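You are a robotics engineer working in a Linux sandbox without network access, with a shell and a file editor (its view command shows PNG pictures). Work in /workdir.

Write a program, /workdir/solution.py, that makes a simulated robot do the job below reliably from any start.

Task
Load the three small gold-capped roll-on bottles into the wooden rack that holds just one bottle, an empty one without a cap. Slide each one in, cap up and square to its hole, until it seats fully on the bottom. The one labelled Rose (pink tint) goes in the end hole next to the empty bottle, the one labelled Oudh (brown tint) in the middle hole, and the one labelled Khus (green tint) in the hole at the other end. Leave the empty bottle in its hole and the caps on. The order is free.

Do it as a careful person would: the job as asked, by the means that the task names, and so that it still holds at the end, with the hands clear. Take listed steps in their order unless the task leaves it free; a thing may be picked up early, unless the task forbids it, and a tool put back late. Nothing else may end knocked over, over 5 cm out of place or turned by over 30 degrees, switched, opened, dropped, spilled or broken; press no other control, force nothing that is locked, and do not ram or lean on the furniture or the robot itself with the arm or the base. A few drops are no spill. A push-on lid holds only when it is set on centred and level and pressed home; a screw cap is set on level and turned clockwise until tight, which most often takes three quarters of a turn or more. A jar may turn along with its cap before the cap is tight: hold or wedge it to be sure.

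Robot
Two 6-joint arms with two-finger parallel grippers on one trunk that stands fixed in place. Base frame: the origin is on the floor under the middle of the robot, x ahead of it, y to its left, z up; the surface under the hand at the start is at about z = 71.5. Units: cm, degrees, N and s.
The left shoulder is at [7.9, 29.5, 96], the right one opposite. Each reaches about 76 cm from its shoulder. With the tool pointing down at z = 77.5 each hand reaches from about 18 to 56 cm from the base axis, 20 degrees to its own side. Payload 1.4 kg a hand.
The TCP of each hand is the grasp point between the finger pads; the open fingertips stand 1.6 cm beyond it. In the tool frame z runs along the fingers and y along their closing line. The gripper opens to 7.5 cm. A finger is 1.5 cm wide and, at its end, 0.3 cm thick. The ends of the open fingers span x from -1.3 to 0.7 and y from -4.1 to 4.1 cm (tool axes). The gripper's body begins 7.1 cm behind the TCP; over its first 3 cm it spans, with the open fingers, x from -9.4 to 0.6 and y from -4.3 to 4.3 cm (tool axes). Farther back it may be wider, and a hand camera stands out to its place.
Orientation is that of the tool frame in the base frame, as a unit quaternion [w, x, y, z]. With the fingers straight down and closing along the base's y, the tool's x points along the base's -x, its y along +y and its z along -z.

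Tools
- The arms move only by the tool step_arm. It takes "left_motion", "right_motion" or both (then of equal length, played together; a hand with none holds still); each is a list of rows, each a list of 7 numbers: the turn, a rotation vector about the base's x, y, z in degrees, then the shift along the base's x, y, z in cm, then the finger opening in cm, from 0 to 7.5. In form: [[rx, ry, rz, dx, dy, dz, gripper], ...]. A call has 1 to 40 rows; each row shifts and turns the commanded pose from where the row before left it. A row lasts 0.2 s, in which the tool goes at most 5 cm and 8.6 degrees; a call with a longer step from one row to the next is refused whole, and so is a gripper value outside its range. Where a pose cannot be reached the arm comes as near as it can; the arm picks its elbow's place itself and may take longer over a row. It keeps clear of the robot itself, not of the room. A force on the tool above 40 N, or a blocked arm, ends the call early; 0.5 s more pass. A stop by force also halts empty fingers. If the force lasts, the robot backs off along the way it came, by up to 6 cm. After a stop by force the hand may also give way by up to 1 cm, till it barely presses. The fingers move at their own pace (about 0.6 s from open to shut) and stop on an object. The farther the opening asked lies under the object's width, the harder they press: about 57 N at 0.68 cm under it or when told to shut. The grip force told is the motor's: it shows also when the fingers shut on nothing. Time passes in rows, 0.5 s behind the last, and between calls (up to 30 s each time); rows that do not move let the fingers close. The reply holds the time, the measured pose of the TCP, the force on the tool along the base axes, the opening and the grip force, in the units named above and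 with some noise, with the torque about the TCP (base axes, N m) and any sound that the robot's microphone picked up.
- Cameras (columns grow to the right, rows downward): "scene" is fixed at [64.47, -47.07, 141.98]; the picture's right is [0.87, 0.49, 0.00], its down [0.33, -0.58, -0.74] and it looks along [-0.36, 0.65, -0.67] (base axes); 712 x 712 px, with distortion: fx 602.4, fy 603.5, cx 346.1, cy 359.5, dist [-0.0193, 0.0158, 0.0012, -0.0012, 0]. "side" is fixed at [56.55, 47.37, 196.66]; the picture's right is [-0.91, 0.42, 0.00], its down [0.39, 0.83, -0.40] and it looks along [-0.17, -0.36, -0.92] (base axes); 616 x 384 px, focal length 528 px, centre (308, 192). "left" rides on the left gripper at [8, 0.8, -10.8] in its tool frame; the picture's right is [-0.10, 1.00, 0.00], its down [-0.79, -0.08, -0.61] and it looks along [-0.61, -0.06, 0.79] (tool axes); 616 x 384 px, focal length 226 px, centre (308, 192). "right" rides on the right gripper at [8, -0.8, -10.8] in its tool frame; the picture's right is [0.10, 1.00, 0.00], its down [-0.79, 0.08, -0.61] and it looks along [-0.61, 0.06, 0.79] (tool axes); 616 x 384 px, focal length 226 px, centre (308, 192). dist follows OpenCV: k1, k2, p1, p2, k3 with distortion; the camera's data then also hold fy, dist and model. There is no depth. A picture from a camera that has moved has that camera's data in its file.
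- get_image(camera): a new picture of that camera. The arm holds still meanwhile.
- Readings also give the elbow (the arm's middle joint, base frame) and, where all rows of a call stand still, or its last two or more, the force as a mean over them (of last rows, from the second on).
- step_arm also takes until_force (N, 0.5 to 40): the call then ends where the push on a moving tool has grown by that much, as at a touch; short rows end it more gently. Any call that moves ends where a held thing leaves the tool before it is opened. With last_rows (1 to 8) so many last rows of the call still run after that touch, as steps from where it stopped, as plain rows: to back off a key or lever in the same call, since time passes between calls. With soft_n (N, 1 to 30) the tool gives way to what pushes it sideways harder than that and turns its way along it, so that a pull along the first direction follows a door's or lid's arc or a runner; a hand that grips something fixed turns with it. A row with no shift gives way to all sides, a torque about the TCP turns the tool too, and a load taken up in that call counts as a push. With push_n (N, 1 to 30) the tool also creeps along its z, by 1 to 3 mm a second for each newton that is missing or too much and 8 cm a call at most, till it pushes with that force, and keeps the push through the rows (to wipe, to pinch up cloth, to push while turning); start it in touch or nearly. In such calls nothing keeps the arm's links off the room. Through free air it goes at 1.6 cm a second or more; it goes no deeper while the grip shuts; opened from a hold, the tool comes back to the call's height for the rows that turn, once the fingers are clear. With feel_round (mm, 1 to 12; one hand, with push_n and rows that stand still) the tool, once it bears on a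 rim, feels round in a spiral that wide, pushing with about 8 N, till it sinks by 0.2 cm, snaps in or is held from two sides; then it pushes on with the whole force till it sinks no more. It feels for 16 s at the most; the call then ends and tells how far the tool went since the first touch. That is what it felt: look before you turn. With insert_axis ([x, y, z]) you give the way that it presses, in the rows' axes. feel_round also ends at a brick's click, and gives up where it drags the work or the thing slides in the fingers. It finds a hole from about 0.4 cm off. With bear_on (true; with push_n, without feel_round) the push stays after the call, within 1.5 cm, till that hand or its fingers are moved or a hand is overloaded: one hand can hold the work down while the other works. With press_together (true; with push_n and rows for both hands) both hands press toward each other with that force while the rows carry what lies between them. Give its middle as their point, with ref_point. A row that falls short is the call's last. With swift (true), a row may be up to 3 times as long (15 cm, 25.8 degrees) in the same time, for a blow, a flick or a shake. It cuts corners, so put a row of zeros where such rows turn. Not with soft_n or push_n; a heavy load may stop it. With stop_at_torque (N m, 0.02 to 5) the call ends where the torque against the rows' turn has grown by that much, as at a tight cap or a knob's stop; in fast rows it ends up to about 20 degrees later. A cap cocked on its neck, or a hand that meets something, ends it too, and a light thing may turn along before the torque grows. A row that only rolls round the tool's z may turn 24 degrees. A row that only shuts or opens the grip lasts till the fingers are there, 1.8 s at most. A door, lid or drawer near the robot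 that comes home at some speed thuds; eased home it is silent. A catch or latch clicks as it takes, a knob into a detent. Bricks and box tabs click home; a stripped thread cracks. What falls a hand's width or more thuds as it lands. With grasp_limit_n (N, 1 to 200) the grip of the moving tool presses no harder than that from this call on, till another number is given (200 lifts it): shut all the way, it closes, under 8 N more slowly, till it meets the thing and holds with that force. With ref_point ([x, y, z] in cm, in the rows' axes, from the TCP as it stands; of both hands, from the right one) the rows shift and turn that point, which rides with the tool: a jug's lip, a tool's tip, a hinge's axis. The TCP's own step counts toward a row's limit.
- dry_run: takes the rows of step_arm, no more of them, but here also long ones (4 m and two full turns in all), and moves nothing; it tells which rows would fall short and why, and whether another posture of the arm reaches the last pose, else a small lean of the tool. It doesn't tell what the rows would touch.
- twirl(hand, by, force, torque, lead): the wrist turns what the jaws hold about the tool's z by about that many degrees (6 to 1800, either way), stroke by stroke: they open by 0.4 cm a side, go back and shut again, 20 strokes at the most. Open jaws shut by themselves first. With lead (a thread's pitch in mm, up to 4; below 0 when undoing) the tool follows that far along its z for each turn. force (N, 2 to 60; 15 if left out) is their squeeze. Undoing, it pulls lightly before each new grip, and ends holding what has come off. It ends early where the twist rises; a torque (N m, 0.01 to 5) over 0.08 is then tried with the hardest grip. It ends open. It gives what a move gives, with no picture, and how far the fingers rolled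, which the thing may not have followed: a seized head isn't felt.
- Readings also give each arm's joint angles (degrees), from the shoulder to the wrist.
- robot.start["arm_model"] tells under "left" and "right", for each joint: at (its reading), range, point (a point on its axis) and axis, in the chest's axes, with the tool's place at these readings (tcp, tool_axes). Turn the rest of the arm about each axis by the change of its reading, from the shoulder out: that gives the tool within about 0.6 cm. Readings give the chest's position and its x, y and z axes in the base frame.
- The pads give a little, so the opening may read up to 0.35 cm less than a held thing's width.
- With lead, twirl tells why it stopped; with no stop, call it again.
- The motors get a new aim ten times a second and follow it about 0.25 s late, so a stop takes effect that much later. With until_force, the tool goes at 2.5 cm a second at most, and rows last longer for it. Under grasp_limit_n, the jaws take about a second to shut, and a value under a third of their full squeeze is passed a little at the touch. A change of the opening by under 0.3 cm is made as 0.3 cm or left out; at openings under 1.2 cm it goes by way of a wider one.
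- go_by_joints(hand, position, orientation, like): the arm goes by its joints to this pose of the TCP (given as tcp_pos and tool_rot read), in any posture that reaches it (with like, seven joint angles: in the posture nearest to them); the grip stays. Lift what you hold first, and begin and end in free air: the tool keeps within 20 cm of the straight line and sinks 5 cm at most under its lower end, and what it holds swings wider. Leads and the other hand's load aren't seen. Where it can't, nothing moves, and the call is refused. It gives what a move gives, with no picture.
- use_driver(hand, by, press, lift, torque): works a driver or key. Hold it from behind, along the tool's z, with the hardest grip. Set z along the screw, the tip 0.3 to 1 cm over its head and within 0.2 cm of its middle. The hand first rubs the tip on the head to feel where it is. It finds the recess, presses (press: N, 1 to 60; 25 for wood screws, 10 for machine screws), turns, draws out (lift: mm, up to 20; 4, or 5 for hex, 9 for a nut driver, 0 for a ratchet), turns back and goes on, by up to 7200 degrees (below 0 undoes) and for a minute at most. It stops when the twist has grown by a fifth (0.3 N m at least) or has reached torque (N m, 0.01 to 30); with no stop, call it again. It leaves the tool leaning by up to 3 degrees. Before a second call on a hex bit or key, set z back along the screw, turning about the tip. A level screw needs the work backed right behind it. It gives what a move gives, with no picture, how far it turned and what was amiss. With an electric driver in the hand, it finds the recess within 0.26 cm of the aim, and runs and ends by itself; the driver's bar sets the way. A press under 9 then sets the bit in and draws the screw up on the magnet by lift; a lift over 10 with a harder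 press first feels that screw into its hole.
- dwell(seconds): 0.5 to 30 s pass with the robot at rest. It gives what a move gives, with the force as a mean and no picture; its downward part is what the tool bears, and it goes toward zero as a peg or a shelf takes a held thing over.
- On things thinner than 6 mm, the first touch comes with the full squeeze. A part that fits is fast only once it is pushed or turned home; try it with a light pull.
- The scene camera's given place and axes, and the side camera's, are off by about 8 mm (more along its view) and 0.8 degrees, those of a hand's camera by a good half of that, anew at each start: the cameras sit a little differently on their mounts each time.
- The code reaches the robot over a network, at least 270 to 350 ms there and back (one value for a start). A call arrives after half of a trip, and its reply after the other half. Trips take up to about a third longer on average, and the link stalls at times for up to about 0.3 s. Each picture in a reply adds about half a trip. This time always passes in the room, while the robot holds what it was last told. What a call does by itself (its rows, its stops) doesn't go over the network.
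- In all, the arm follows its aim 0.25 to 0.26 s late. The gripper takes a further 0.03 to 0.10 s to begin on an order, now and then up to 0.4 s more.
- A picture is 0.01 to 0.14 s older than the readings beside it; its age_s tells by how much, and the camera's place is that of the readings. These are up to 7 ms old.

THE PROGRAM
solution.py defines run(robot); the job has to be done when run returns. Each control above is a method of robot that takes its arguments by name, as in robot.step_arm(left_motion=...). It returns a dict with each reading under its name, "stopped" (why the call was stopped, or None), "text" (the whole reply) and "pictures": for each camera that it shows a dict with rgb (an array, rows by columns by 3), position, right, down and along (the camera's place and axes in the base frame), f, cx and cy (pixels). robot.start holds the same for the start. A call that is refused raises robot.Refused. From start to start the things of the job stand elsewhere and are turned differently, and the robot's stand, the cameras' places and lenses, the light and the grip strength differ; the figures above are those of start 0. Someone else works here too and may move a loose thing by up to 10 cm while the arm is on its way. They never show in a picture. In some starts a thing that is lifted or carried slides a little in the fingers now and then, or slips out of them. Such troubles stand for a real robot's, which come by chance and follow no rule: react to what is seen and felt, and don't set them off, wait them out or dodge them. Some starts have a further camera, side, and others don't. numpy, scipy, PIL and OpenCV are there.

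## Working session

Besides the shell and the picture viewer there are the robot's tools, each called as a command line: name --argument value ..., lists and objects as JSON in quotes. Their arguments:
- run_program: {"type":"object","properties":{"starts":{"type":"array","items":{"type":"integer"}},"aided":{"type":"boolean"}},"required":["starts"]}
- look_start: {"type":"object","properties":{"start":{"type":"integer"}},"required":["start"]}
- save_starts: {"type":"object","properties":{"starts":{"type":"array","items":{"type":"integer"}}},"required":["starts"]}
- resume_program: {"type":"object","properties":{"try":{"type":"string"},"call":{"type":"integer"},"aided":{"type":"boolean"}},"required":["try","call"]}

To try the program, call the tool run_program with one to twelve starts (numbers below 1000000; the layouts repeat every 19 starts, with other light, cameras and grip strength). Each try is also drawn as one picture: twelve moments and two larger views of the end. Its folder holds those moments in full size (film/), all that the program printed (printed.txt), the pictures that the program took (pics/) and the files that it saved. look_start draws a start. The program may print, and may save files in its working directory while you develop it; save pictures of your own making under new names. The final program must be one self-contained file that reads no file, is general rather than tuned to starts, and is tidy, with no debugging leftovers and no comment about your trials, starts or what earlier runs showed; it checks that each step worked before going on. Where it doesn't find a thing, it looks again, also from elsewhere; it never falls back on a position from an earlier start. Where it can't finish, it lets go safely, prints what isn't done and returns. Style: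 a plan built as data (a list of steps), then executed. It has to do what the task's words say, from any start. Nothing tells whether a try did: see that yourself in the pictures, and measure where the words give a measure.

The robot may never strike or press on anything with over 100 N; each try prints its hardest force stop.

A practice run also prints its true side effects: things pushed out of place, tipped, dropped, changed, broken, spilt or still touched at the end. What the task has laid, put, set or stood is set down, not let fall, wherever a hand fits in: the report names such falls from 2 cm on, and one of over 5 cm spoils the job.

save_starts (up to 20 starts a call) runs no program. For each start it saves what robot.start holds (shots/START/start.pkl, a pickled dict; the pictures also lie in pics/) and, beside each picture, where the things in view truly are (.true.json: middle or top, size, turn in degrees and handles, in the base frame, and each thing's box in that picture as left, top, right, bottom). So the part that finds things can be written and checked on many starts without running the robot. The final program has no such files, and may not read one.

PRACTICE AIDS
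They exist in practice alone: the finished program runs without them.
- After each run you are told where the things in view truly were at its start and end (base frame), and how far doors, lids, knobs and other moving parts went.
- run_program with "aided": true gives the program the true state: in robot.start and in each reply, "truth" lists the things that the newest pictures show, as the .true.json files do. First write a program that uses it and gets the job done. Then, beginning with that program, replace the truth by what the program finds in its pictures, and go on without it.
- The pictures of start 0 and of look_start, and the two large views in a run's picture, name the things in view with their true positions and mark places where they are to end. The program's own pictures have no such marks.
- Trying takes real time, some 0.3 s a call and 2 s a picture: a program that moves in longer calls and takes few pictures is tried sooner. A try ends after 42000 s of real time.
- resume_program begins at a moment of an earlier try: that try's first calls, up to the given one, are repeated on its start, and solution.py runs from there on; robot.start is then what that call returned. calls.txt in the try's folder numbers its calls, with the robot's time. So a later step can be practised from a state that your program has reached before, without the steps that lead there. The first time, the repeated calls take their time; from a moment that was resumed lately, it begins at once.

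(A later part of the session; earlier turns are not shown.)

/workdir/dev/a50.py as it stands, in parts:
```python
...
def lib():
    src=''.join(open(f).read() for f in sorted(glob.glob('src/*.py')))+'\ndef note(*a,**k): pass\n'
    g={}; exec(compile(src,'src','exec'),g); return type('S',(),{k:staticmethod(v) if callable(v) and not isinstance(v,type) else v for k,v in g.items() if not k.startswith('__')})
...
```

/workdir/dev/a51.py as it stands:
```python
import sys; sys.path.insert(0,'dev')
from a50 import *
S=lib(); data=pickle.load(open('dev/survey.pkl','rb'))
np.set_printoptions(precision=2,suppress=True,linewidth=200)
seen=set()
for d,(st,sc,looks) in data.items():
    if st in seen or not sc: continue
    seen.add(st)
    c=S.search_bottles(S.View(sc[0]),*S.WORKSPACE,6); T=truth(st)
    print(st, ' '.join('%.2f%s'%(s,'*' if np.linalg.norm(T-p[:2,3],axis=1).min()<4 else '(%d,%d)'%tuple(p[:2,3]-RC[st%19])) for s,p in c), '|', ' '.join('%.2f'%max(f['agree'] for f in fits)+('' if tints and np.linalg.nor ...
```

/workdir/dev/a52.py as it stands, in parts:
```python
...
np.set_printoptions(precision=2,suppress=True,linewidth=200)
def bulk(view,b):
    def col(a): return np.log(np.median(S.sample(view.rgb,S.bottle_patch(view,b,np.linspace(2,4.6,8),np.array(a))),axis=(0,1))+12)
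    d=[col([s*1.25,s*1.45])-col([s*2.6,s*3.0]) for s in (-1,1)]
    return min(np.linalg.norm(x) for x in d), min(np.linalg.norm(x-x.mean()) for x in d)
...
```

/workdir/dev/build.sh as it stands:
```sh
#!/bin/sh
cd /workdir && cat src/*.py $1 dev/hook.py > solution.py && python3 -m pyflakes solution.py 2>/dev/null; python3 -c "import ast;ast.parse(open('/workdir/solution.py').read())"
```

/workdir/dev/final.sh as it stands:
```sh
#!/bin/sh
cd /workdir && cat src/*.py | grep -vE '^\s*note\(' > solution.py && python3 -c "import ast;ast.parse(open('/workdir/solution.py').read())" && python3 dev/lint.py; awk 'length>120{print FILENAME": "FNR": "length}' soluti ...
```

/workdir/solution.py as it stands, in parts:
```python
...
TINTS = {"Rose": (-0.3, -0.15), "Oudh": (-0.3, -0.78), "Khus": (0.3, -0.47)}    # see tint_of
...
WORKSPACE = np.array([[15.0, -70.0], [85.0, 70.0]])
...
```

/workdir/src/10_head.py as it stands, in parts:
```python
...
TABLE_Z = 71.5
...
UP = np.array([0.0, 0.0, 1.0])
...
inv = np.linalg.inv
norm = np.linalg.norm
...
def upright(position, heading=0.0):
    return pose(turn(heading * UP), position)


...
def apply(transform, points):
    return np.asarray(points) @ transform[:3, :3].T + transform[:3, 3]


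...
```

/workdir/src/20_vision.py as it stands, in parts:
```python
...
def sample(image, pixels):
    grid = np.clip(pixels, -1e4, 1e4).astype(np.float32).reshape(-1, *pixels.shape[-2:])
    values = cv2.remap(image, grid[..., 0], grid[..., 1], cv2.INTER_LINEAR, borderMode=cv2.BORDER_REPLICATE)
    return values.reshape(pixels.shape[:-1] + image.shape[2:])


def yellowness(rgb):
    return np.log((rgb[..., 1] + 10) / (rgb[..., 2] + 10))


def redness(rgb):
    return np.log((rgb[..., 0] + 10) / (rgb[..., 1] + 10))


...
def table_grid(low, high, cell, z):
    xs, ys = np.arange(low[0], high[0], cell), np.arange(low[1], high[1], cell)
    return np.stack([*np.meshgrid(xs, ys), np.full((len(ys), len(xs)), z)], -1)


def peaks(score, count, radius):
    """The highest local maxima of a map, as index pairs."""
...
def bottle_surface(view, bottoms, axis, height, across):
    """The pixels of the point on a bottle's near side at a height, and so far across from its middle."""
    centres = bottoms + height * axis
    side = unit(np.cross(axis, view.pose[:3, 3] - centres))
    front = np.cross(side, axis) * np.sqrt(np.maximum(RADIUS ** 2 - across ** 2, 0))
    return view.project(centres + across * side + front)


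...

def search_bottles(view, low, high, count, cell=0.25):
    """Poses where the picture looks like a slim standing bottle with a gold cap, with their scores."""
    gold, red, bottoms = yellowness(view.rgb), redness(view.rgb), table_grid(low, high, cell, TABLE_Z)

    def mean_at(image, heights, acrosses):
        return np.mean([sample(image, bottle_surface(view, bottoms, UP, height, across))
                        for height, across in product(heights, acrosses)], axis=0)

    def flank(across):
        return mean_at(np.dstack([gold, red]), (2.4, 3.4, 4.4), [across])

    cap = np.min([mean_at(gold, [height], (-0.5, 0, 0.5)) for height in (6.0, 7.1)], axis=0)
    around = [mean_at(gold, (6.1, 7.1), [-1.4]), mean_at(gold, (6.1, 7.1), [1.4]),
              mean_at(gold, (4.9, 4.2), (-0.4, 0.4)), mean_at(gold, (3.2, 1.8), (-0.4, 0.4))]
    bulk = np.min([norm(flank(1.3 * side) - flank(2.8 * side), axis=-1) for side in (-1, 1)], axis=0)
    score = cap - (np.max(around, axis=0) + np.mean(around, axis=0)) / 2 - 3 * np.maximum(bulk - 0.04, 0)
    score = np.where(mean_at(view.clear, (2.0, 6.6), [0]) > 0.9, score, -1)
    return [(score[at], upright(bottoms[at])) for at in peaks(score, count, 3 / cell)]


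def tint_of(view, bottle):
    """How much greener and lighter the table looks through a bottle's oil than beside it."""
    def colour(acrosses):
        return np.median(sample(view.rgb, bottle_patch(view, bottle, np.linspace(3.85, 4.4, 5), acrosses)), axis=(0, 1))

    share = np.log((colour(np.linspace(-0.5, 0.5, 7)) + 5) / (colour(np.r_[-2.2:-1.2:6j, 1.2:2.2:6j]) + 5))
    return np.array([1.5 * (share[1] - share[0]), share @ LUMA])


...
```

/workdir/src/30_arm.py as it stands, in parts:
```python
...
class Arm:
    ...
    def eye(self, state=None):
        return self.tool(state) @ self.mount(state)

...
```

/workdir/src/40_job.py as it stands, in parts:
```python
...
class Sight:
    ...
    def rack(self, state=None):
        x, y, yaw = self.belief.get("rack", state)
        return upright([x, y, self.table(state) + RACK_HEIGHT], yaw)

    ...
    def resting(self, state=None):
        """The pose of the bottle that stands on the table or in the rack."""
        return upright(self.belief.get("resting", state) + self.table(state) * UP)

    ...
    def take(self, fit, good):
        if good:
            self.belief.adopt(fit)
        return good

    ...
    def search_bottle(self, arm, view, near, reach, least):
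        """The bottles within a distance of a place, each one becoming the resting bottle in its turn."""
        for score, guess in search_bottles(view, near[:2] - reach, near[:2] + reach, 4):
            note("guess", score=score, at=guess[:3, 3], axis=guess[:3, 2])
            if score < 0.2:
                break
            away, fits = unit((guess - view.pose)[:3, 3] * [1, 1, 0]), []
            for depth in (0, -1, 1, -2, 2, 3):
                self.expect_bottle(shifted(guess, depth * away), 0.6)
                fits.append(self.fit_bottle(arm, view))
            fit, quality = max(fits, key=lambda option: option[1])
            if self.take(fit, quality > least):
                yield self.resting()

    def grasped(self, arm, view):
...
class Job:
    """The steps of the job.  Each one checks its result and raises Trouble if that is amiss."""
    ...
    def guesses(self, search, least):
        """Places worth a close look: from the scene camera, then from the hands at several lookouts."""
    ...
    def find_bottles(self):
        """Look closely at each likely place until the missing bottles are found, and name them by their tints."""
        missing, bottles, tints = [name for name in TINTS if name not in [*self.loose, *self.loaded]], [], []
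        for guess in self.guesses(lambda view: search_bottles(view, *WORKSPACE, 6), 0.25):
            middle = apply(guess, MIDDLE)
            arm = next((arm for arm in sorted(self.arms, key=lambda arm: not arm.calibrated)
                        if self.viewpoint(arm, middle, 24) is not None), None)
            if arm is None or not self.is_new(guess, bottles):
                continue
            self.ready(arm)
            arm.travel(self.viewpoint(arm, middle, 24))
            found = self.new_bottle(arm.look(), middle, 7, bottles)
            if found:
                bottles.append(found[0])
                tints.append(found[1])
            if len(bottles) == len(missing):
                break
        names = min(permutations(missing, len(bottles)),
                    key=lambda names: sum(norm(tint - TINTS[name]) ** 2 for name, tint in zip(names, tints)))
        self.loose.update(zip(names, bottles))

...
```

View /workdir/dev/z.png

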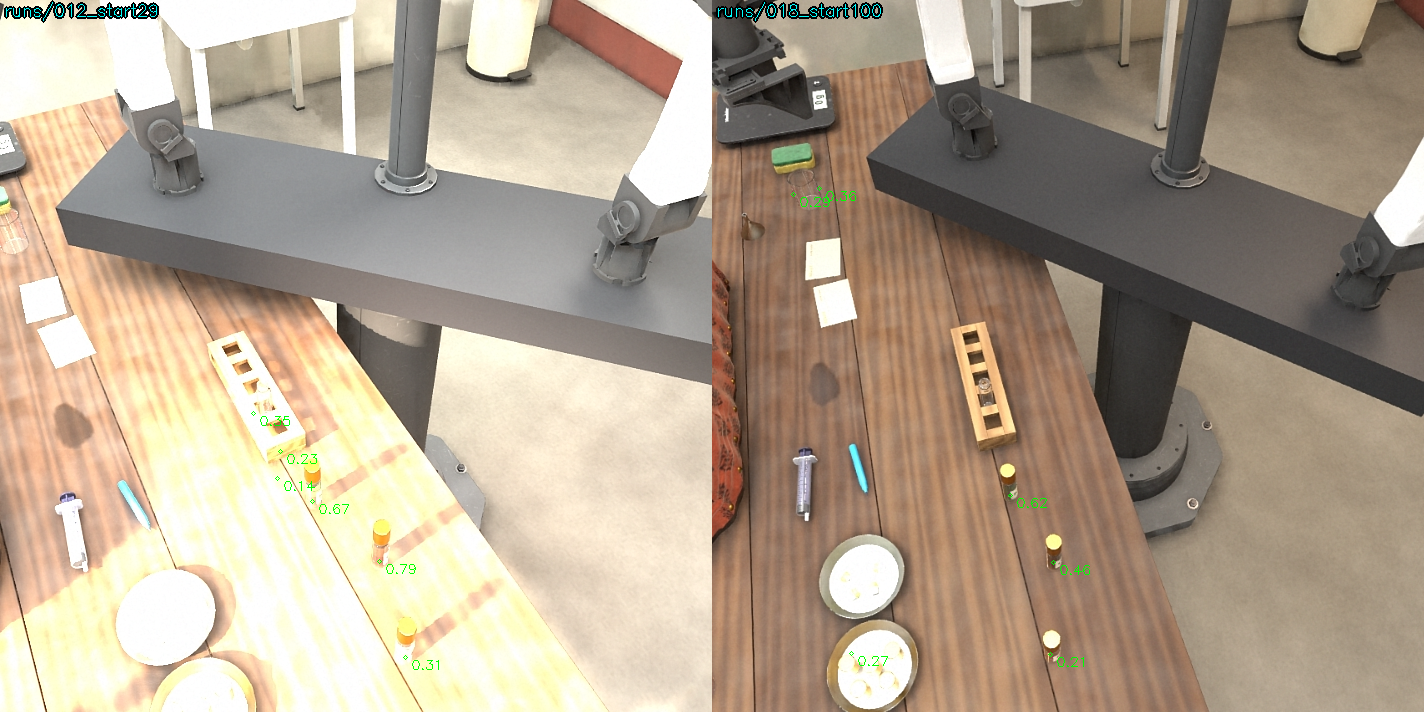

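```bash
cd /workdir && python3 - <<'E'
import glob
for p in glob.glob('src/*.py'):
    s=open(p).read()
    if 'def search_bottles' in s: break
old=s[s.index('def search_bottles'):s.index('def tint_of')]
new='''def bulk_at(view, bottoms):
    """From 0 to 1, how much it looks as if something wider than a roll-on bottle stood at each of these places."""
    def flank(across):
        rgb = np.mean([sample(view.rgb, bottle_surface(view, bottoms, UP, z, across)) for z in (2.4, 3.4, 4.4)], axis=0)
        return np.stack([yellowness(rgb), redness(rgb)], -1)

    differs = np.min([norm(flank(1.3 * side) - flank(2.8 * side), axis=-1) for side in (-1, 1)], axis=0)
    return np.clip(8 * (differs - 0.04), 0, 1)


def search_bottles(view, low, high, count, cell=0.25):
    """Poses where the picture looks like a slim standing bottle with a gold cap, with their scores."""
    gold, bottoms = yellowness(view.rgb), table_grid(low, high, cell, TABLE_Z)

    def mean_at(image, heights, acrosses):
        return np.mean([sample(image, bottle_surface(view, bottoms, UP, height, across))
                        for height, across in product(heights, acrosses)], axis=0)

    cap = np.min([mean_at(gold, [height], (-0.5, 0, 0.5)) for height in (6.0, 7.1)], axis=0)
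    around = [mean_at(gold, (6.1, 7.1), [-1.4]), mean_at(gold, (6.1, 7.1), [1.4]),
              mean_at(gold, (4.9, 4.2), (-0.4, 0.4)), mean_at(gold, (3.2, 1.8), (-0.4, 0.4))]
    score = cap - (np.max(around, axis=0) + np.mean(around, axis=0)) / 2 - 0.4 * bulk_at(view, bottoms)
    score = np.where(mean_at(view.clear, (2.0, 6.6), [0]) > 0.9, score, -1)
    return [(score[at], upright(bottoms[at])) for at in peaks(score, count, 3 / cell)]


'''
open(p,'w').write(s.replace(old,new))
p='src/40_job.py'
s=open(p).read()
old='''            if self.take(fit, quality > least):
                yield self.resting()
'''
new='''            place = apply(view.pose @ inv(arm.eye(fit.mean)), [self.resting(fit.mean)[:3, 3]])
            if self.take(fit, quality - 0.2 * bulk_at(view, place)[0] > least):
                yield self.resting()
'''
assert old in s
open(p,'w').write(s.replace(old,new))
E
sed -i 's/^def bulk(view,b):/def bulk(view,b):\n    return [S.bulk_at(view,b[:3,3][None])[0],0]\ndef bulk0(view,b):/' dev/a52.py; python3 dev/a52.py; python3 dev/a51.py | cut -d'|' -f1 | awk '{n=0; for(i=2;i<=4;i++) if($i ~ /\*/) n++; if(n<3) print}'
```

```text
runs/018_start100 26 [0.38 0.29 0.33 0.43 0.29 0.5  0.49 0.  ] [33.88  5.65]
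runs/018_start100 26 [0.43 0.71 0.19 0.29 0.57 0.71 0.26 0.  ] [32.61  8.76]
runs/019_start100 26 [0.37 0.29 0.52 0.29 0.57 0.14 0.28 0.  ] [32.2   5.36]
runs/019_start100 26 [0.41 0.14 0.57 0.29 0.86 0.21 0.   0.  ] [29.85  7.26]
runs/020_start114 26 [0.6  1.   0.48 0.79 1.   0.21 1.   0.  ] [ -0.11 -66.45]
runs/020_start114 176 [0.67 1.   0.57 0.64 1.   0.5  1.   0.  ] [  0.58 -66.45]
runs/020_start114 190 [0.6  1.   0.52 0.79 1.   0.14 1.   0.  ] [  0.11 -65.99]
runs/020_start114 205 [0.56 1.   0.24 0.71 1.   0.43 1.   0.  ] [  0.71 -66.53]
175
agree DARK GOLD PAPER OTHER GLASS bulk chroma
[[0.68 0.71 0.57 0.57 0.86 0.14 0.   0.  ]
 [0.7  0.71 0.57 0.57 0.96 0.34 0.   0.  ]
 [0.75 0.86 0.67 0.64 1.   0.36 0.   0.  ]
 [0.83 1.   0.81 0.79 1.   0.57 0.   0.  ]
 [0.86 1.   0.9  0.93 1.   0.71 0.   0.  ]
 [0.95 1.   1.   1.   1.   0.93 0.   0.  ]
 [0.97 1.   1.   1.   1.   0.93 0.   0.  ]
 [0.98 1.   1.   1.   1.   1.   0.   0.  ]]
29 0.79* 0.66* 0.35(1,0) 0.28* 0.23(5,5) 0.14(9,6) 
80 1.05(22,29) 0.93(13,24) 0.87(8,14) 0.42(36,6) 0.19(33,9) 0.15(-6,-6) 
97 1.03* 1.01(30,27) 0.99* 0.47(36,5) 0.40(33,9) 0.27(38,8) 
100 0.62* 0.46* 0.36(-20,-46) 0.29(37,6) 0.29(-16,-49) 0.21* 
```

```bash
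cd /workdir && sed -i 's/search_bottles(view, \*WORKSPACE, 6), 0.25)/search_bottles(view, *WORKSPACE, 6), 0.45)/' src/40_job.py && grep -n "WORKSPACE, 6" src/40_job.py && cat > dev/p14.py <<'E'


_guesses = Job.guesses
def _g(self, search, least):
    def s(view):
        r = search(view)
        if least == 0.45:
            print("   guesses", view.rgb.shape, [(round(float(a), 2), (p[:2, 3] - self.sight.rack()[:2, 3]).round().tolist()) for a, p in r])
            if view.rgb.shape[0] > 500:
                return []
        return r
    return _guesses(self, s, least)
Job.guesses = _g
def loading_plan(job):
    print({k: v[:3, 3] for k, v in job.loose.items()})
    return []
E
dev/build.sh dev/p14.py
```

```text
323:        for guess in self.guesses(lambda view: search_bottles(view, *WORKSPACE, 6), 0.45):
```

run_program --starts '[29,7,114,4,100,1]'

```text
start 29: the program ran to its end; ended at 59 s after 31 calls; force stops 0; side effects: none; picture: runs/021_start29/film.png
truly, at the start (base frame, cm): labelled roll-on bottle middle [55.2, 15.6, 74.8], turned -135.0 degrees; first sales rack hole top [34.1, -5.5, 72.3], turned -135.0 degrees; labelled roll-on bottle middle [46.0, 10.6, 74.8], turned -135.0 degrees; third sales rack hole top [29.0, -10.6, 72.3], turned -135.0 degrees; labelled roll-on bottle middle [41.0, 1.4, 74.8], turned -135.0 degrees; fifth sales rack hole top [23.9, -15.7, 72.3], turned -135.0 degrees; roll-on bottle middle [31.5, -8.1, 75.6], turned -135.0 degrees; sales rack middle [29.0, -10.6, 73.0], turned -135.0 degrees; gold cap middle [41.0, 1.4, 78.1], turned -135.0 degrees; felt pen middle [47.7, -17.9, 71.9], turned -37.0 degrees; syringe plunger middle [52.1, -23.3, 72.4], slid to -0.0 (shut 0.0, open 5.8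); syringe middle [53.5, -22.2, 72.4], turned -141.0 degrees; tester card middle [26.9, -39.6, 71.5], turned -131.0 degrees; roller plug middle [57.0, -7.4, 72.5], turned 62.0 degrees; roll-on bottle middle [55.7, -45.3, 87.8], turned -115.0 degrees; roller plug middle [59.8, -10.4, 72.5], turned -31.0 degrees
truly, at the end (base frame, cm): labelled roll-on bottle middle [55.2, 15.6, 74.8], turned -135.0 degrees; first sales rack hole top [34.1, -5.5, 72.3], turned -135.0 degrees; labelled roll-on bottle middle [46.0, 10.6, 74.8], turned -135.0 degrees; third sales rack hole top [29.0, -10.6, 72.3], turned -135.0 degrees; labelled roll-on bottle middle [41.0, 1.4, 74.8], turned -135.0 degrees; fifth sales rack hole top [23.9, -15.7, 72.3], turned -135.0 degrees; roll-on bottle middle [31.5, -8.1, 75.6], turned -135.0 degrees; tester card middle [20.5, -47.4, 71.5], turned -140.0 degrees; tester card middle [26.9, -39.6, 71.5], turned -131.0 degrees; small glass beaker middle [11.3, -58.0, 74.4], turned -135.0 degrees; small steel funnel middle [21.6, -61.9, 73.5], turned -135.0 degrees; atomiser button middle [24.7, -72.8, 81.3], slid to -0.0 (shut 0.0, open 0.6); rose water atomiser middle [24.7, -72.8, 75.8], turned -135.0 degrees; roll-on bottle middle [55.7, -45.3, 87.8], turned -115.0 degrees; sponge middle [4.6, -67.5, 72.8]; black screw cap middle [60.0, -45.0, 85.8], turned -135.0 degrees
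truly, parts that move: syringe plunger slides from 0 (shut) to 58 (open) mm: -0 at the start, -0 to -0 on the way, -0 at the end; atomiser button slides from 0 (shut) to 6 (open) mm: -0 at the start, -0 to -0 on the way, -0 at the end
   guesses (712, 712, 3) [(0.77, [18.0, 21.0]), (0.64, [13.0, 12.0]), (0.35, [3.0, 0.0]), (0.29, [27.0, 26.0]), (0.23, [8.0, 6.0]), (0.14, [11.0, 7.0])]
   guesses (384, 616, 3) [(0.86, [26.0, 26.0]), (0.77, [12.0, 12.0]), (0.73, [17.0, 21.0]), (0.29, [2.0, -33.0]), (0.24, [14.0, -21.0]), (0.23, [8.0, -27.0])]
{'Rose': array([53.17, 16.21, 71.48]), 'Khus': array([39.11,  1.8 , 71.49]), 'Oudh': array([44.11, 11.1 , 71.49])}
Not loaded: Rose, Oudh, Khus

start 7: the program ran to its end; ended at 77 s after 31 calls; force stops 0; side effects: none; picture: runs/021_start7/film.png
truly, at the start (base frame, cm): labelled roll-on bottle middle [72.8, 19.1, 74.8], turned -135.0 degrees; first sales rack hole top [51.8, -2.0, 72.3], turned -135.0 degrees; labelled roll-on bottle middle [63.6, 14.1, 74.8], turned -135.0 degrees; third sales rack hole top [46.7, -7.1, 72.3], turned -135.0 degrees; labelled roll-on bottle middle [58.7, 4.9, 74.8], turned -135.0 degrees; fifth sales rack hole top [41.6, -12.2, 72.3], turned -135.0 degrees; roll-on bottle middle [49.2, -4.5, 75.6], turned -135.0 degrees; sales rack middle [46.7, -7.1, 73.0], turned -135.0 degrees; tester card middle [44.5, -36.1, 71.5], turned -131.0 degrees; gold cap middle [58.7, 4.9, 78.1], turned -135.0 degrees; gold cap middle [63.6, 14.1, 78.1], turned -135.0 degrees; tester card middle [38.2, -43.8, 71.5], turned -140.0 degrees; felt pen middle [65.4, -14.3, 71.9], turned -37.0 degrees; syringe plunger middle [69.8, -19.8, 72.4], slid to -0.0 (shut 0.0, open 5.8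); gold cap middle [72.8, 19.1, 78.1], turned -135.0 degrees; syringe middle [71.2, -18.6, 72.4], turned -141.0 degrees
truly, at the end (base frame, cm): labelled roll-on bottle middle [72.8, 19.1, 74.8], turned -135.0 degrees; first sales rack hole top [51.8, -2.0, 72.3], turned -135.0 degrees; labelled roll-on bottle middle [63.6, 14.1, 74.8], turned -135.0 degrees; third sales rack hole top [46.7, -7.1, 72.3], turned -135.0 degrees; labelled roll-on bottle middle [58.7, 4.9, 74.8], turned -135.0 degrees; fifth sales rack hole top [41.6, -12.2, 72.3], turned -135.0 degrees; roll-on bottle middle [49.2, -4.5, 75.6], turned -135.0 degrees; small glass beaker middle [29.0, -54.4, 74.4], turned -135.0 degrees; sponge middle [22.3, -64.0, 72.8]; tester card middle [38.2, -43.8, 71.5], turned -140.0 degrees; small steel funnel middle [39.2, -58.3, 73.5], turned -135.0 degrees; tester card middle [44.5, -36.1, 71.5], turned -131.0 degrees; rose water atomiser middle [42.4, -69.3, 75.8], turned -135.0 degrees; kitchen scale middle [12.7, -77.1, 72.4], turned -135.0 degrees
truly, parts that move: syringe plunger slides from 0 (shut) to 58 (open) mm: -0 at the start, -0 to -0 on the way, -0 at the end; atomiser button slides from 0 (shut) to 6 (open) mm: -0 at the start, -0 to -0 on the way, -0 at the end
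   guesses (712, 712, 3) [(0.7, [17.0, 23.0]), (0.69, [12.0, 14.0]), (0.6, [27.0, 28.0]), (0.13, [31.0, 6.0]), (0.12, [9.0, 10.0]), (0.11, [-3.0, -3.0])]
   guesses (384, 616, 3) [(1.14, [27.0, 26.0]), (0.9, [17.0, 21.0]), (0.41, [-27.0, -41.0]), (0.34, [12.0, 11.0]), (0.33, [-23.0, -42.0]), (0.27, [14.0, -20.0])]
   guesses (384, 616, 3) [(0.58, [8.0, 10.0]), (0.44, [12.0, 18.0]), (0.38, [20.0, 22.0]), (0.23, [8.0, -28.0]), (0.21, [10.0, -25.0]), (0.18, [2.0, 23.0])]
{'Rose': array([73.53, 18.89, 71.44]), 'Oudh': array([64.33, 13.7 , 71.44]), 'Khus': array([59.32,  4.56, 71.44])}
Not loaded: Rose, Oudh, Khus

start 114: the program ran to its end; ended at 55 s after 29 calls; force stops 0; side effects: none; picture: runs/021_start114/film.png
truly, at the start (base frame, cm): labelled roll-on bottle middle [62.2, 22.6, 74.8], turned -135.0 degrees; first sales rack hole top [41.2, 1.6, 72.3], turned -135.0 degrees; labelled roll-on bottle middle [53.0, 17.7, 74.8], turned -135.0 degrees; third sales rack hole top [36.1, -3.5, 72.3], turned -135.0 degrees; labelled roll-on bottle middle [48.1, 8.5, 74.8], turned -135.0 degrees; fifth sales rack hole top [31.0, -8.6, 72.3], turned -135.0 degrees; roll-on bottle middle [38.6, -1.0, 75.6], turned -135.0 degrees; sales rack middle [36.1, -3.5, 73.0], turned -135.0 degrees; gold cap middle [48.1, 8.5, 78.1], turned -135.0 degrees; tester card middle [33.9, -32.5, 71.5], turned -131.0 degrees; felt pen middle [54.8, -10.8, 71.9], turned -37.0 degrees; syringe plunger middle [59.2, -16.3, 72.4], slid to -0.0 (shut 0.0, open 5.8); syringe middle [60.6, -15.1, 72.4], turned -141.0 degrees; tester card middle [27.6, -40.3, 71.5], turned -140.0 degrees; gold cap middle [53.0, 17.7, 78.1], turned -135.0 degrees; roller plug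 middle [64.0, -0.4, 72.5], turned 62.0 degrees
truly, at the end (base frame, cm): labelled roll-on bottle middle [62.2, 22.6, 74.8], turned -135.0 degrees; first sales rack hole top [41.2, 1.6, 72.3], turned -135.0 degrees; labelled roll-on bottle middle [53.0, 17.7, 74.8], turned -135.0 degrees; third sales rack hole top [36.1, -3.5, 72.3], turned -135.0 degrees; labelled roll-on bottle middle [48.1, 8.5, 74.8], turned -135.0 degrees; fifth sales rack hole top [31.0, -8.6, 72.3], turned -135.0 degrees; roll-on bottle middle [38.6, -1.0, 75.6], turned -135.0 degrees; small glass beaker middle [18.4, -50.9, 74.4], turned -135.0 degrees; atomiser button middle [31.8, -65.8, 81.3], slid to -0.0 (shut 0.0, open 0.6); small steel funnel middle [28.6, -54.8, 73.5], turned -135.0 degrees; tester card middle [27.6, -40.3, 71.5], turned -140.0 degrees; sponge middle [11.7, -60.4, 72.8]; rose water atomiser middle [31.8, -65.8, 75.8], turned -135.0 degrees; tester card middle [33.9, -32.5, 71.5], turned -131.0 degrees; oil pump middle [32.6, -84.2, 90.4], slid to -0.0 (shut 0.0, open 1.3); glass stirring rod middle [41.4, -77.4, 77.5], turned -135.0 degrees
truly, parts that move: syringe plunger slides from 0 (shut) to 58 (open) mm: -0 at the start, -0 to -0 on the way, -0 at the end; atomiser button slides from 0 (shut) to 6 (open) mm: -0 at the start, -0 to -0 on the way, -0 at the end; oil pump slides from 0 (shut) to 13 (open) mm: -0 at the start, -0 to -0 on the way, -0 at the end
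   guesses (712, 712, 3) [(0.86, [11.0, 12.0]), (0.72, [16.0, 22.0]), (0.66, [25.0, 27.0]), (0.5, [36.0, -65.0]), (0.49, [43.0, -58.0]), (0.47, [-6.0, -64.0])]
   guesses (384, 616, 3) [(0.72, [26.0, 26.0]), (0.54, [17.0, 21.0]), (0.49, [12.0, 12.0]), (0.21, [2.0, -36.0]), (0.21, [19.0, -18.0]), (0.2, [25.0, -12.0])]
{'Rose': array([63.44, 23.77, 71.36]), 'Oudh': array([54.01, 18.5 , 71.37]), 'Khus': array([49.17,  9.28, 71.37])}
Not loaded: Rose, Oudh, Khus

start 4: the program ran to its end; ended at 84 s after 39 calls; force stops 0; side effects: none; picture: runs/021_start4/film.png
truly, at the start (base frame, cm): labelled roll-on bottle middle [55.2, 8.5, 74.8], turned -135.0 degrees; first sales rack hole top [34.1, -12.6, 72.3], turned -135.0 degrees; labelled roll-on bottle middle [46.0, 3.5, 74.8], turned -135.0 degrees; third sales rack hole top [29.0, -17.7, 72.3], turned -135.0 degrees; labelled roll-on bottle middle [41.0, -5.7, 74.8], turned -135.0 degrees; fifth sales rack hole top [23.9, -22.8, 72.3], turned -135.0 degrees; roll-on bottle middle [31.5, -15.1, 75.6], turned -135.0 degrees; sales rack middle [29.0, -17.7, 73.0], turned -135.0 degrees; gold cap middle [41.0, -5.7, 78.1], turned -135.0 degrees; felt pen middle [47.7, -25.0, 71.9], turned -37.0 degrees; syringe plunger middle [52.1, -30.4, 72.4], slid to -0.0 (shut 0.0, open 5.8); syringe middle [53.5, -29.3, 72.4], turned -141.0 degrees; gold cap middle [46.0, 3.5, 78.1], turned -135.0 degrees; tester card middle [26.9, -46.7, 71.5], turned -131.0 degrees; roller plug middle [57.0, -14.5, 72.5], turned 62.0 degrees; roll-on bottle middle [55.7, -52.4, 87.8], turned -115.0 degrees
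truly, at the end (base frame, cm): labelled roll-on bottle middle [55.2, 8.5, 74.8], turned -135.0 degrees; first sales rack hole top [34.1, -12.6, 72.3], turned -135.0 degrees; labelled roll-on bottle middle [46.0, 3.5, 74.8], turned -135.0 degrees; third sales rack hole top [29.0, -17.7, 72.3], turned -135.0 degrees; labelled roll-on bottle middle [41.0, -5.7, 74.8], turned -135.0 degrees; fifth sales rack hole top [23.9, -22.8, 72.3], turned -135.0 degrees; roll-on bottle middle [31.5, -15.1, 75.6], turned -135.0 degrees; tester card middle [26.9, -46.7, 71.5], turned -131.0 degrees; tester card middle [20.5, -54.4, 71.5], turned -140.0 degrees; small glass beaker middle [11.3, -65.1, 74.4], turned -135.0 degrees; small steel funnel middle [21.6, -68.9, 73.5], turned -135.0 degrees; roll-on bottle middle [55.7, -52.4, 87.8], turned -115.0 degrees; atomiser button middle [24.7, -79.9, 81.3], slid to -0.0 (shut 0.0, open 0.6); black screw cap middle [60.0, -52.0, 85.8], turned -135.0 degrees; sales rack middle [29.0, -17.7, 73.0], turned -135.0 degrees; rose water atomiser middle [24.7, -79.9, 75.8], turned -135.0 degrees
truly, parts that move: syringe plunger slides from 0 (shut) to 58 (open) mm: -0 at the start, -0 to -0 on the way, -0 at the end; atomiser button slides from 0 (shut) to 6 (open) mm: -0 at the start, -0 to -0 on the way, -0 at the end
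   guesses (712, 712, 3) [(0.69, [9.0, 12.0]), (0.44, [14.0, 22.0]), (0.33, [24.0, 27.0]), (0.21, [34.0, 7.0]), (0.17, [4.0, 9.0]), (0.16, [35.0, 12.0])]
   guesses (384, 616, 3) [(1.03, [16.0, 22.0]), (1.0, [12.0, 13.0]), (0.83, [31.0, 13.0]), (0.39, [30.0, 17.0]), (0.37, [27.0, 16.0]), (0.32, [-8.0, 2.0])]
   guesses (384, 616, 3) [(1.04, [9.0, 13.0]), (1.02, [22.0, 28.0]), (0.97, [14.0, 22.0]), (0.25, [40.0, 25.0]), (0.23, [27.0, -12.0]), (0.18, [36.0, 18.0])]
{'Oudh': array([47.05,  4.73, 71.46]), 'Khus': array([42.36, -4.92, 71.46]), 'Rose': array([55.92, 10.07, 71.48])}
Not loaded: Rose, Oudh, Khus

start 100: the program ran to its end; ended at 78 s after 33 calls; force stops 0; side effects: none; picture: runs/021_start100/film.png
truly, at the start (base frame, cm): labelled roll-on bottle middle [62.2, 15.6, 74.8], turned -135.0 degrees; first sales rack hole top [41.2, -5.5, 72.3], turned -135.0 degrees; labelled roll-on bottle middle [53.0, 10.6, 74.8], turned -135.0 degrees; third sales rack hole top [36.1, -10.6, 72.3], turned -135.0 degrees; labelled roll-on bottle middle [48.1, 1.4, 74.8], turned -135.0 degrees; fifth sales rack hole top [31.0, -15.7, 72.3], turned -135.0 degrees; roll-on bottle middle [38.6, -8.1, 75.6], turned -135.0 degrees; sales rack middle [36.1, -10.6, 73.0], turned -135.0 degrees; gold cap middle [53.0, 10.6, 78.1], turned -135.0 degrees; gold cap middle [48.1, 1.4, 78.1], turned -135.0 degrees; felt pen middle [54.8, -17.9, 71.9], turned -37.0 degrees; tester card middle [33.9, -39.6, 71.5], turned -131.0 degrees; gold cap middle [62.2, 15.6, 78.1], turned -135.0 degrees; syringe plunger middle [59.2, -23.3, 72.4], slid to -0.0 (shut 0.0, open 5.8); syringe middle [60.6, -22.2, 72.4], turned -141.0 degrees; roller plug middle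 [64.0, -7.4, 72.5], turned 62.0 degrees
truly, at the end (base frame, cm): labelled roll-on bottle middle [62.2, 15.6, 74.8], turned -135.0 degrees; first sales rack hole top [41.2, -5.5, 72.3], turned -135.0 degrees; labelled roll-on bottle middle [53.0, 10.6, 74.8], turned -135.0 degrees; third sales rack hole top [36.1, -10.6, 72.3], turned -135.0 degrees; labelled roll-on bottle middle [48.1, 1.4, 74.8], turned -135.0 degrees; fifth sales rack hole top [31.0, -15.7, 72.3], turned -135.0 degrees; roll-on bottle middle [38.6, -8.1, 75.6], turned -135.0 degrees; small glass beaker middle [18.4, -58.0, 74.4], turned -135.0 degrees; tester card middle [27.6, -47.4, 71.5], turned -140.0 degrees; tester card middle [33.9, -39.6, 71.5], turned -131.0 degrees; small steel funnel middle [28.6, -61.9, 73.5], turned -135.0 degrees; atomiser button middle [31.8, -72.8, 81.3], slid to -0.0 (shut 0.0, open 0.6); sponge middle [11.7, -67.5, 72.8]; rose water atomiser middle [31.8, -72.8, 75.8], turned -135.0 degrees; roll-on bottle middle [62.7, -45.3, 87.8], turned -115.0 degrees
truly, parts that move: syringe plunger slides from 0 (shut) to 58 (open) mm: -0 at the start, -0 to -0 on the way, -0 at the end; atomiser button slides from 0 (shut) to 6 (open) mm: -0 at the start, -0 to -0 on the way, -0 at the end
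   guesses (712, 712, 3) [(0.6, [13.0, 13.0]), (0.47, [18.0, 22.0]), (0.36, [-20.0, -46.0]), (0.3, [-17.0, -49.0]), (0.28, [38.0, 7.0]), (0.21, [27.0, 27.0])]
   guesses (384, 616, 3) [(0.73, [26.0, 26.0]), (0.52, [12.0, 12.0]), (0.39, [30.0, 11.0]), (0.36, [-21.0, -41.0]), (0.36, [17.0, 22.0]), (0.28, [1.0, -33.0])]
   guesses (384, 616, 3) [(0.92, [17.0, 22.0]), (0.83, [12.0, 13.0]), (0.77, [26.0, 28.0]), (0.27, [28.0, 9.0]), (0.19, [18.0, -24.0]), (0.17, [21.0, -21.0])]
{'Rose': array([62.27, 15.5 , 71.4 ]), 'Khus': array([48.19,  1.1 , 71.4 ]), 'Oudh': array([52.98, 10.26, 71.4 ])}
Not loaded: Rose, Oudh, Khus

start 1: the program ran to its end; ended at 83 s after 36 calls; force stops 0; side effects: none; picture: runs/021_start1/film.png
truly, at the start (base frame, cm): labelled roll-on bottle middle [65.8, 4.9, 74.8], turned -135.0 degrees; first sales rack hole top [44.7, -16.1, 72.3], turned -135.0 degrees; labelled roll-on bottle middle [56.6, 0.0, 74.8], turned -135.0 degrees; third sales rack hole top [39.6, -21.2, 72.3], turned -135.0 degrees; labelled roll-on bottle middle [51.6, -9.2, 74.8], turned -135.0 degrees; fifth sales rack hole top [34.5, -26.3, 72.3], turned -135.0 degrees; roll-on bottle middle [42.1, -18.7, 75.6], turned -135.0 degrees; sales rack middle [39.6, -21.2, 73.0], turned -135.0 degrees; gold cap middle [51.6, -9.2, 78.1], turned -135.0 degrees; felt pen middle [58.4, -28.5, 71.9], turned -37.0 degrees; gold cap middle [56.6, 0.0, 78.1], turned -135.0 degrees; tester card middle [37.5, -50.2, 71.5], turned -131.0 degrees; syringe plunger middle [62.7, -33.9, 72.4], slid to -0.0 (shut 0.0, open 5.8); syringe middle [64.2, -32.8, 72.4], turned -141.0 degrees; roller plug middle [67.6, -18.0, 72.5], turned 62.0 degrees; steel plug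 dish middle [69.3, -19.1, 72.3], turned -135.0 degrees
truly, at the end (base frame, cm): labelled roll-on bottle middle [65.8, 4.9, 74.8], turned -135.0 degrees; first sales rack hole top [44.7, -16.1, 72.3], turned -135.0 degrees; labelled roll-on bottle middle [56.6, 0.0, 74.8], turned -135.0 degrees; third sales rack hole top [39.6, -21.2, 72.3], turned -135.0 degrees; labelled roll-on bottle middle [51.6, -9.2, 74.8], turned -135.0 degrees; fifth sales rack hole top [34.5, -26.3, 72.3], turned -135.0 degrees; roll-on bottle middle [42.1, -18.7, 75.6], turned -135.0 degrees; tester card middle [31.1, -58.0, 71.5], turned -140.0 degrees; tester card middle [37.5, -50.2, 71.5], turned -131.0 degrees; small glass beaker middle [21.9, -68.6, 74.4], turned -135.0 degrees; small steel funnel middle [32.2, -72.5, 73.5], turned -135.0 degrees; sales rack middle [39.6, -21.2, 73.0], turned -135.0 degrees; sponge middle [15.2, -78.1, 72.8]; atomiser button middle [35.4, -83.4, 81.3], slid to -0.0 (shut 0.0, open 0.6); rose water atomiser middle [35.4, -83.4, 75.8], turned -135.0 degrees
truly, parts that move: syringe plunger slides from 0 (shut) to 58 (open) mm: -0 at the start, -0 to -0 on the way, -0 at the end; atomiser button slides from 0 (shut) to 6 (open) mm: -0 at the start, -0 to -0 on the way, -0 at the end
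   guesses (712, 712, 3) [(0.77, [11.0, 12.0]), (0.7, [16.0, 22.0]), (0.63, [26.0, 27.0]), (0.15, [29.0, 4.0]), (0.13, [7.0, 8.0]), (0.11, [-4.0, -5.0])]
   guesses (384, 616, 3) [(0.84, [12.0, 12.0]), (0.8, [17.0, 21.0]), (0.51, [30.0, 15.0]), (0.39, [-22.0, -39.0]), (0.32, [0.0, -32.0]), (0.27, [24.0, -9.0])]
   guesses (384, 616, 3) [(0.69, [16.0, 20.0]), (0.63, [12.0, 11.0]), (0.39, [24.0, 25.0]), (0.34, [28.0, 6.0]), (0.23, [26.0, 9.0]), (0.13, [-3.0, 49.0])]
   guesses (384, 616, 3) [(0.97, [12.0, 13.0]), (0.85, [17.0, 22.0]), (0.84, [26.0, 26.0]), (0.36, [26.0, 17.0]), (0.24, [25.0, -5.0]), (0.23, [27.0, 20.0])]
{'Khus': array([51.42, -9.92, 71.43]), 'Oudh': array([56.68, -0.7 , 71.43]), 'Rose': array([66.04,  3.87, 71.43])}
Not loaded: Rose, Oudh, Khus
```

```bash
cd /workdir && python3 - <<'E'
p='src/40_job.py'
s=open(p).read()
old='''        missing, bottles, tints = [name for name in TINTS if name not in [*self.loose, *self.loaded]], [], []
        for guess in self.guesses(lambda view: search_bottles(view, *WORKSPACE, 6), 0.45):
'''
new='''        def search(view):                           # a guess far from the rack has to be a clearer one
            return [(score - 0.004 * norm((place - self.sight.rack())[:2, 3]), place)
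                    for score, place in search_bottles(view, *WORKSPACE, 6)]

        missing, bottles, tints = [name for name in TINTS if name not in [*self.loose, *self.loaded]], [], []
        for guess in self.guesses(search, 0.33):
'''
assert old in s
s=s.replace(old,new)
open(p,'w').write(s)
E
dev/final.sh; grep -n "trial\|start [0-9]\|debug\|TODO" solution.py
```

```text
once: []
undefined: {'trouble'}
1359:        print(f"{aim}: {trouble}")
1379:    print("Not loaded: " + ", ".join(undone) if undone else "All three bottles are seated.")
1379 solution.py
158:            trial = np.clip(joints + step * min(1, 0.4 / (abs(step).max() + 1e-12)), *self.limits.T)
159:            if abs(trial - joints).max() < 2e-5:
161:            if norm(missed(trial)[1]) < norm(miss):
162:                joints, damping, (place, miss) = trial, max(damping / 3, 0.05), missed(trial)
```

```bash
cd /workdir && sed -i '/def solve/,/return joints, norm(miss)/s/\btrial\b/better/g' src/10_head.py && sed -i 's/\bbetter\b/onward/g' src/10_head.py && dev/final.sh && sed -n 146,166p solution.py && md5sum solution.py
```

```text
once: []
undefined: {'trouble'}
1359:        print(f"{aim}: {trouble}")
1379:    print("Not loaded: " + ", ".join(undone) if undone else "All three bottles are seated.")
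1379 solution.py
    def solve(self, goal, seed):
        """The joints nearest to a tool pose, and by how much they miss it."""
        weight = np.array([1, 1, 1, 20, 20, 20.0])

        def missed(joints):
            now = self.forward(joints)
            return now[:3, 3], weight * np.r_[goal[:3, 3] - now[:3, 3], turn_vector(goal[:3, :3] @ now[:3, :3].T)]

        joints, damping, (place, miss) = seed, 1.0, missed(seed)
        for _ in range(40):
            jacobian = weight[:, None] * self.jacobian(joints, place)
            step = np.linalg.solve(jacobian.T @ jacobian + damping * np.eye(6), jacobian.T @ miss)
            onward = np.clip(joints + step * min(1, 0.4 / (abs(step).max() + 1e-12)), *self.limits.T)
            if abs(onward - joints).max() < 2e-5:
                break
            if norm(missed(onward)[1]) < norm(miss):
                joints, damping, (place, miss) = onward, max(damping / 3, 0.05), missed(onward)
            else:
                damping *= 10
        return joints, norm(miss)

9c89b98134de202897a5b860e3a57af5  solution.py
```

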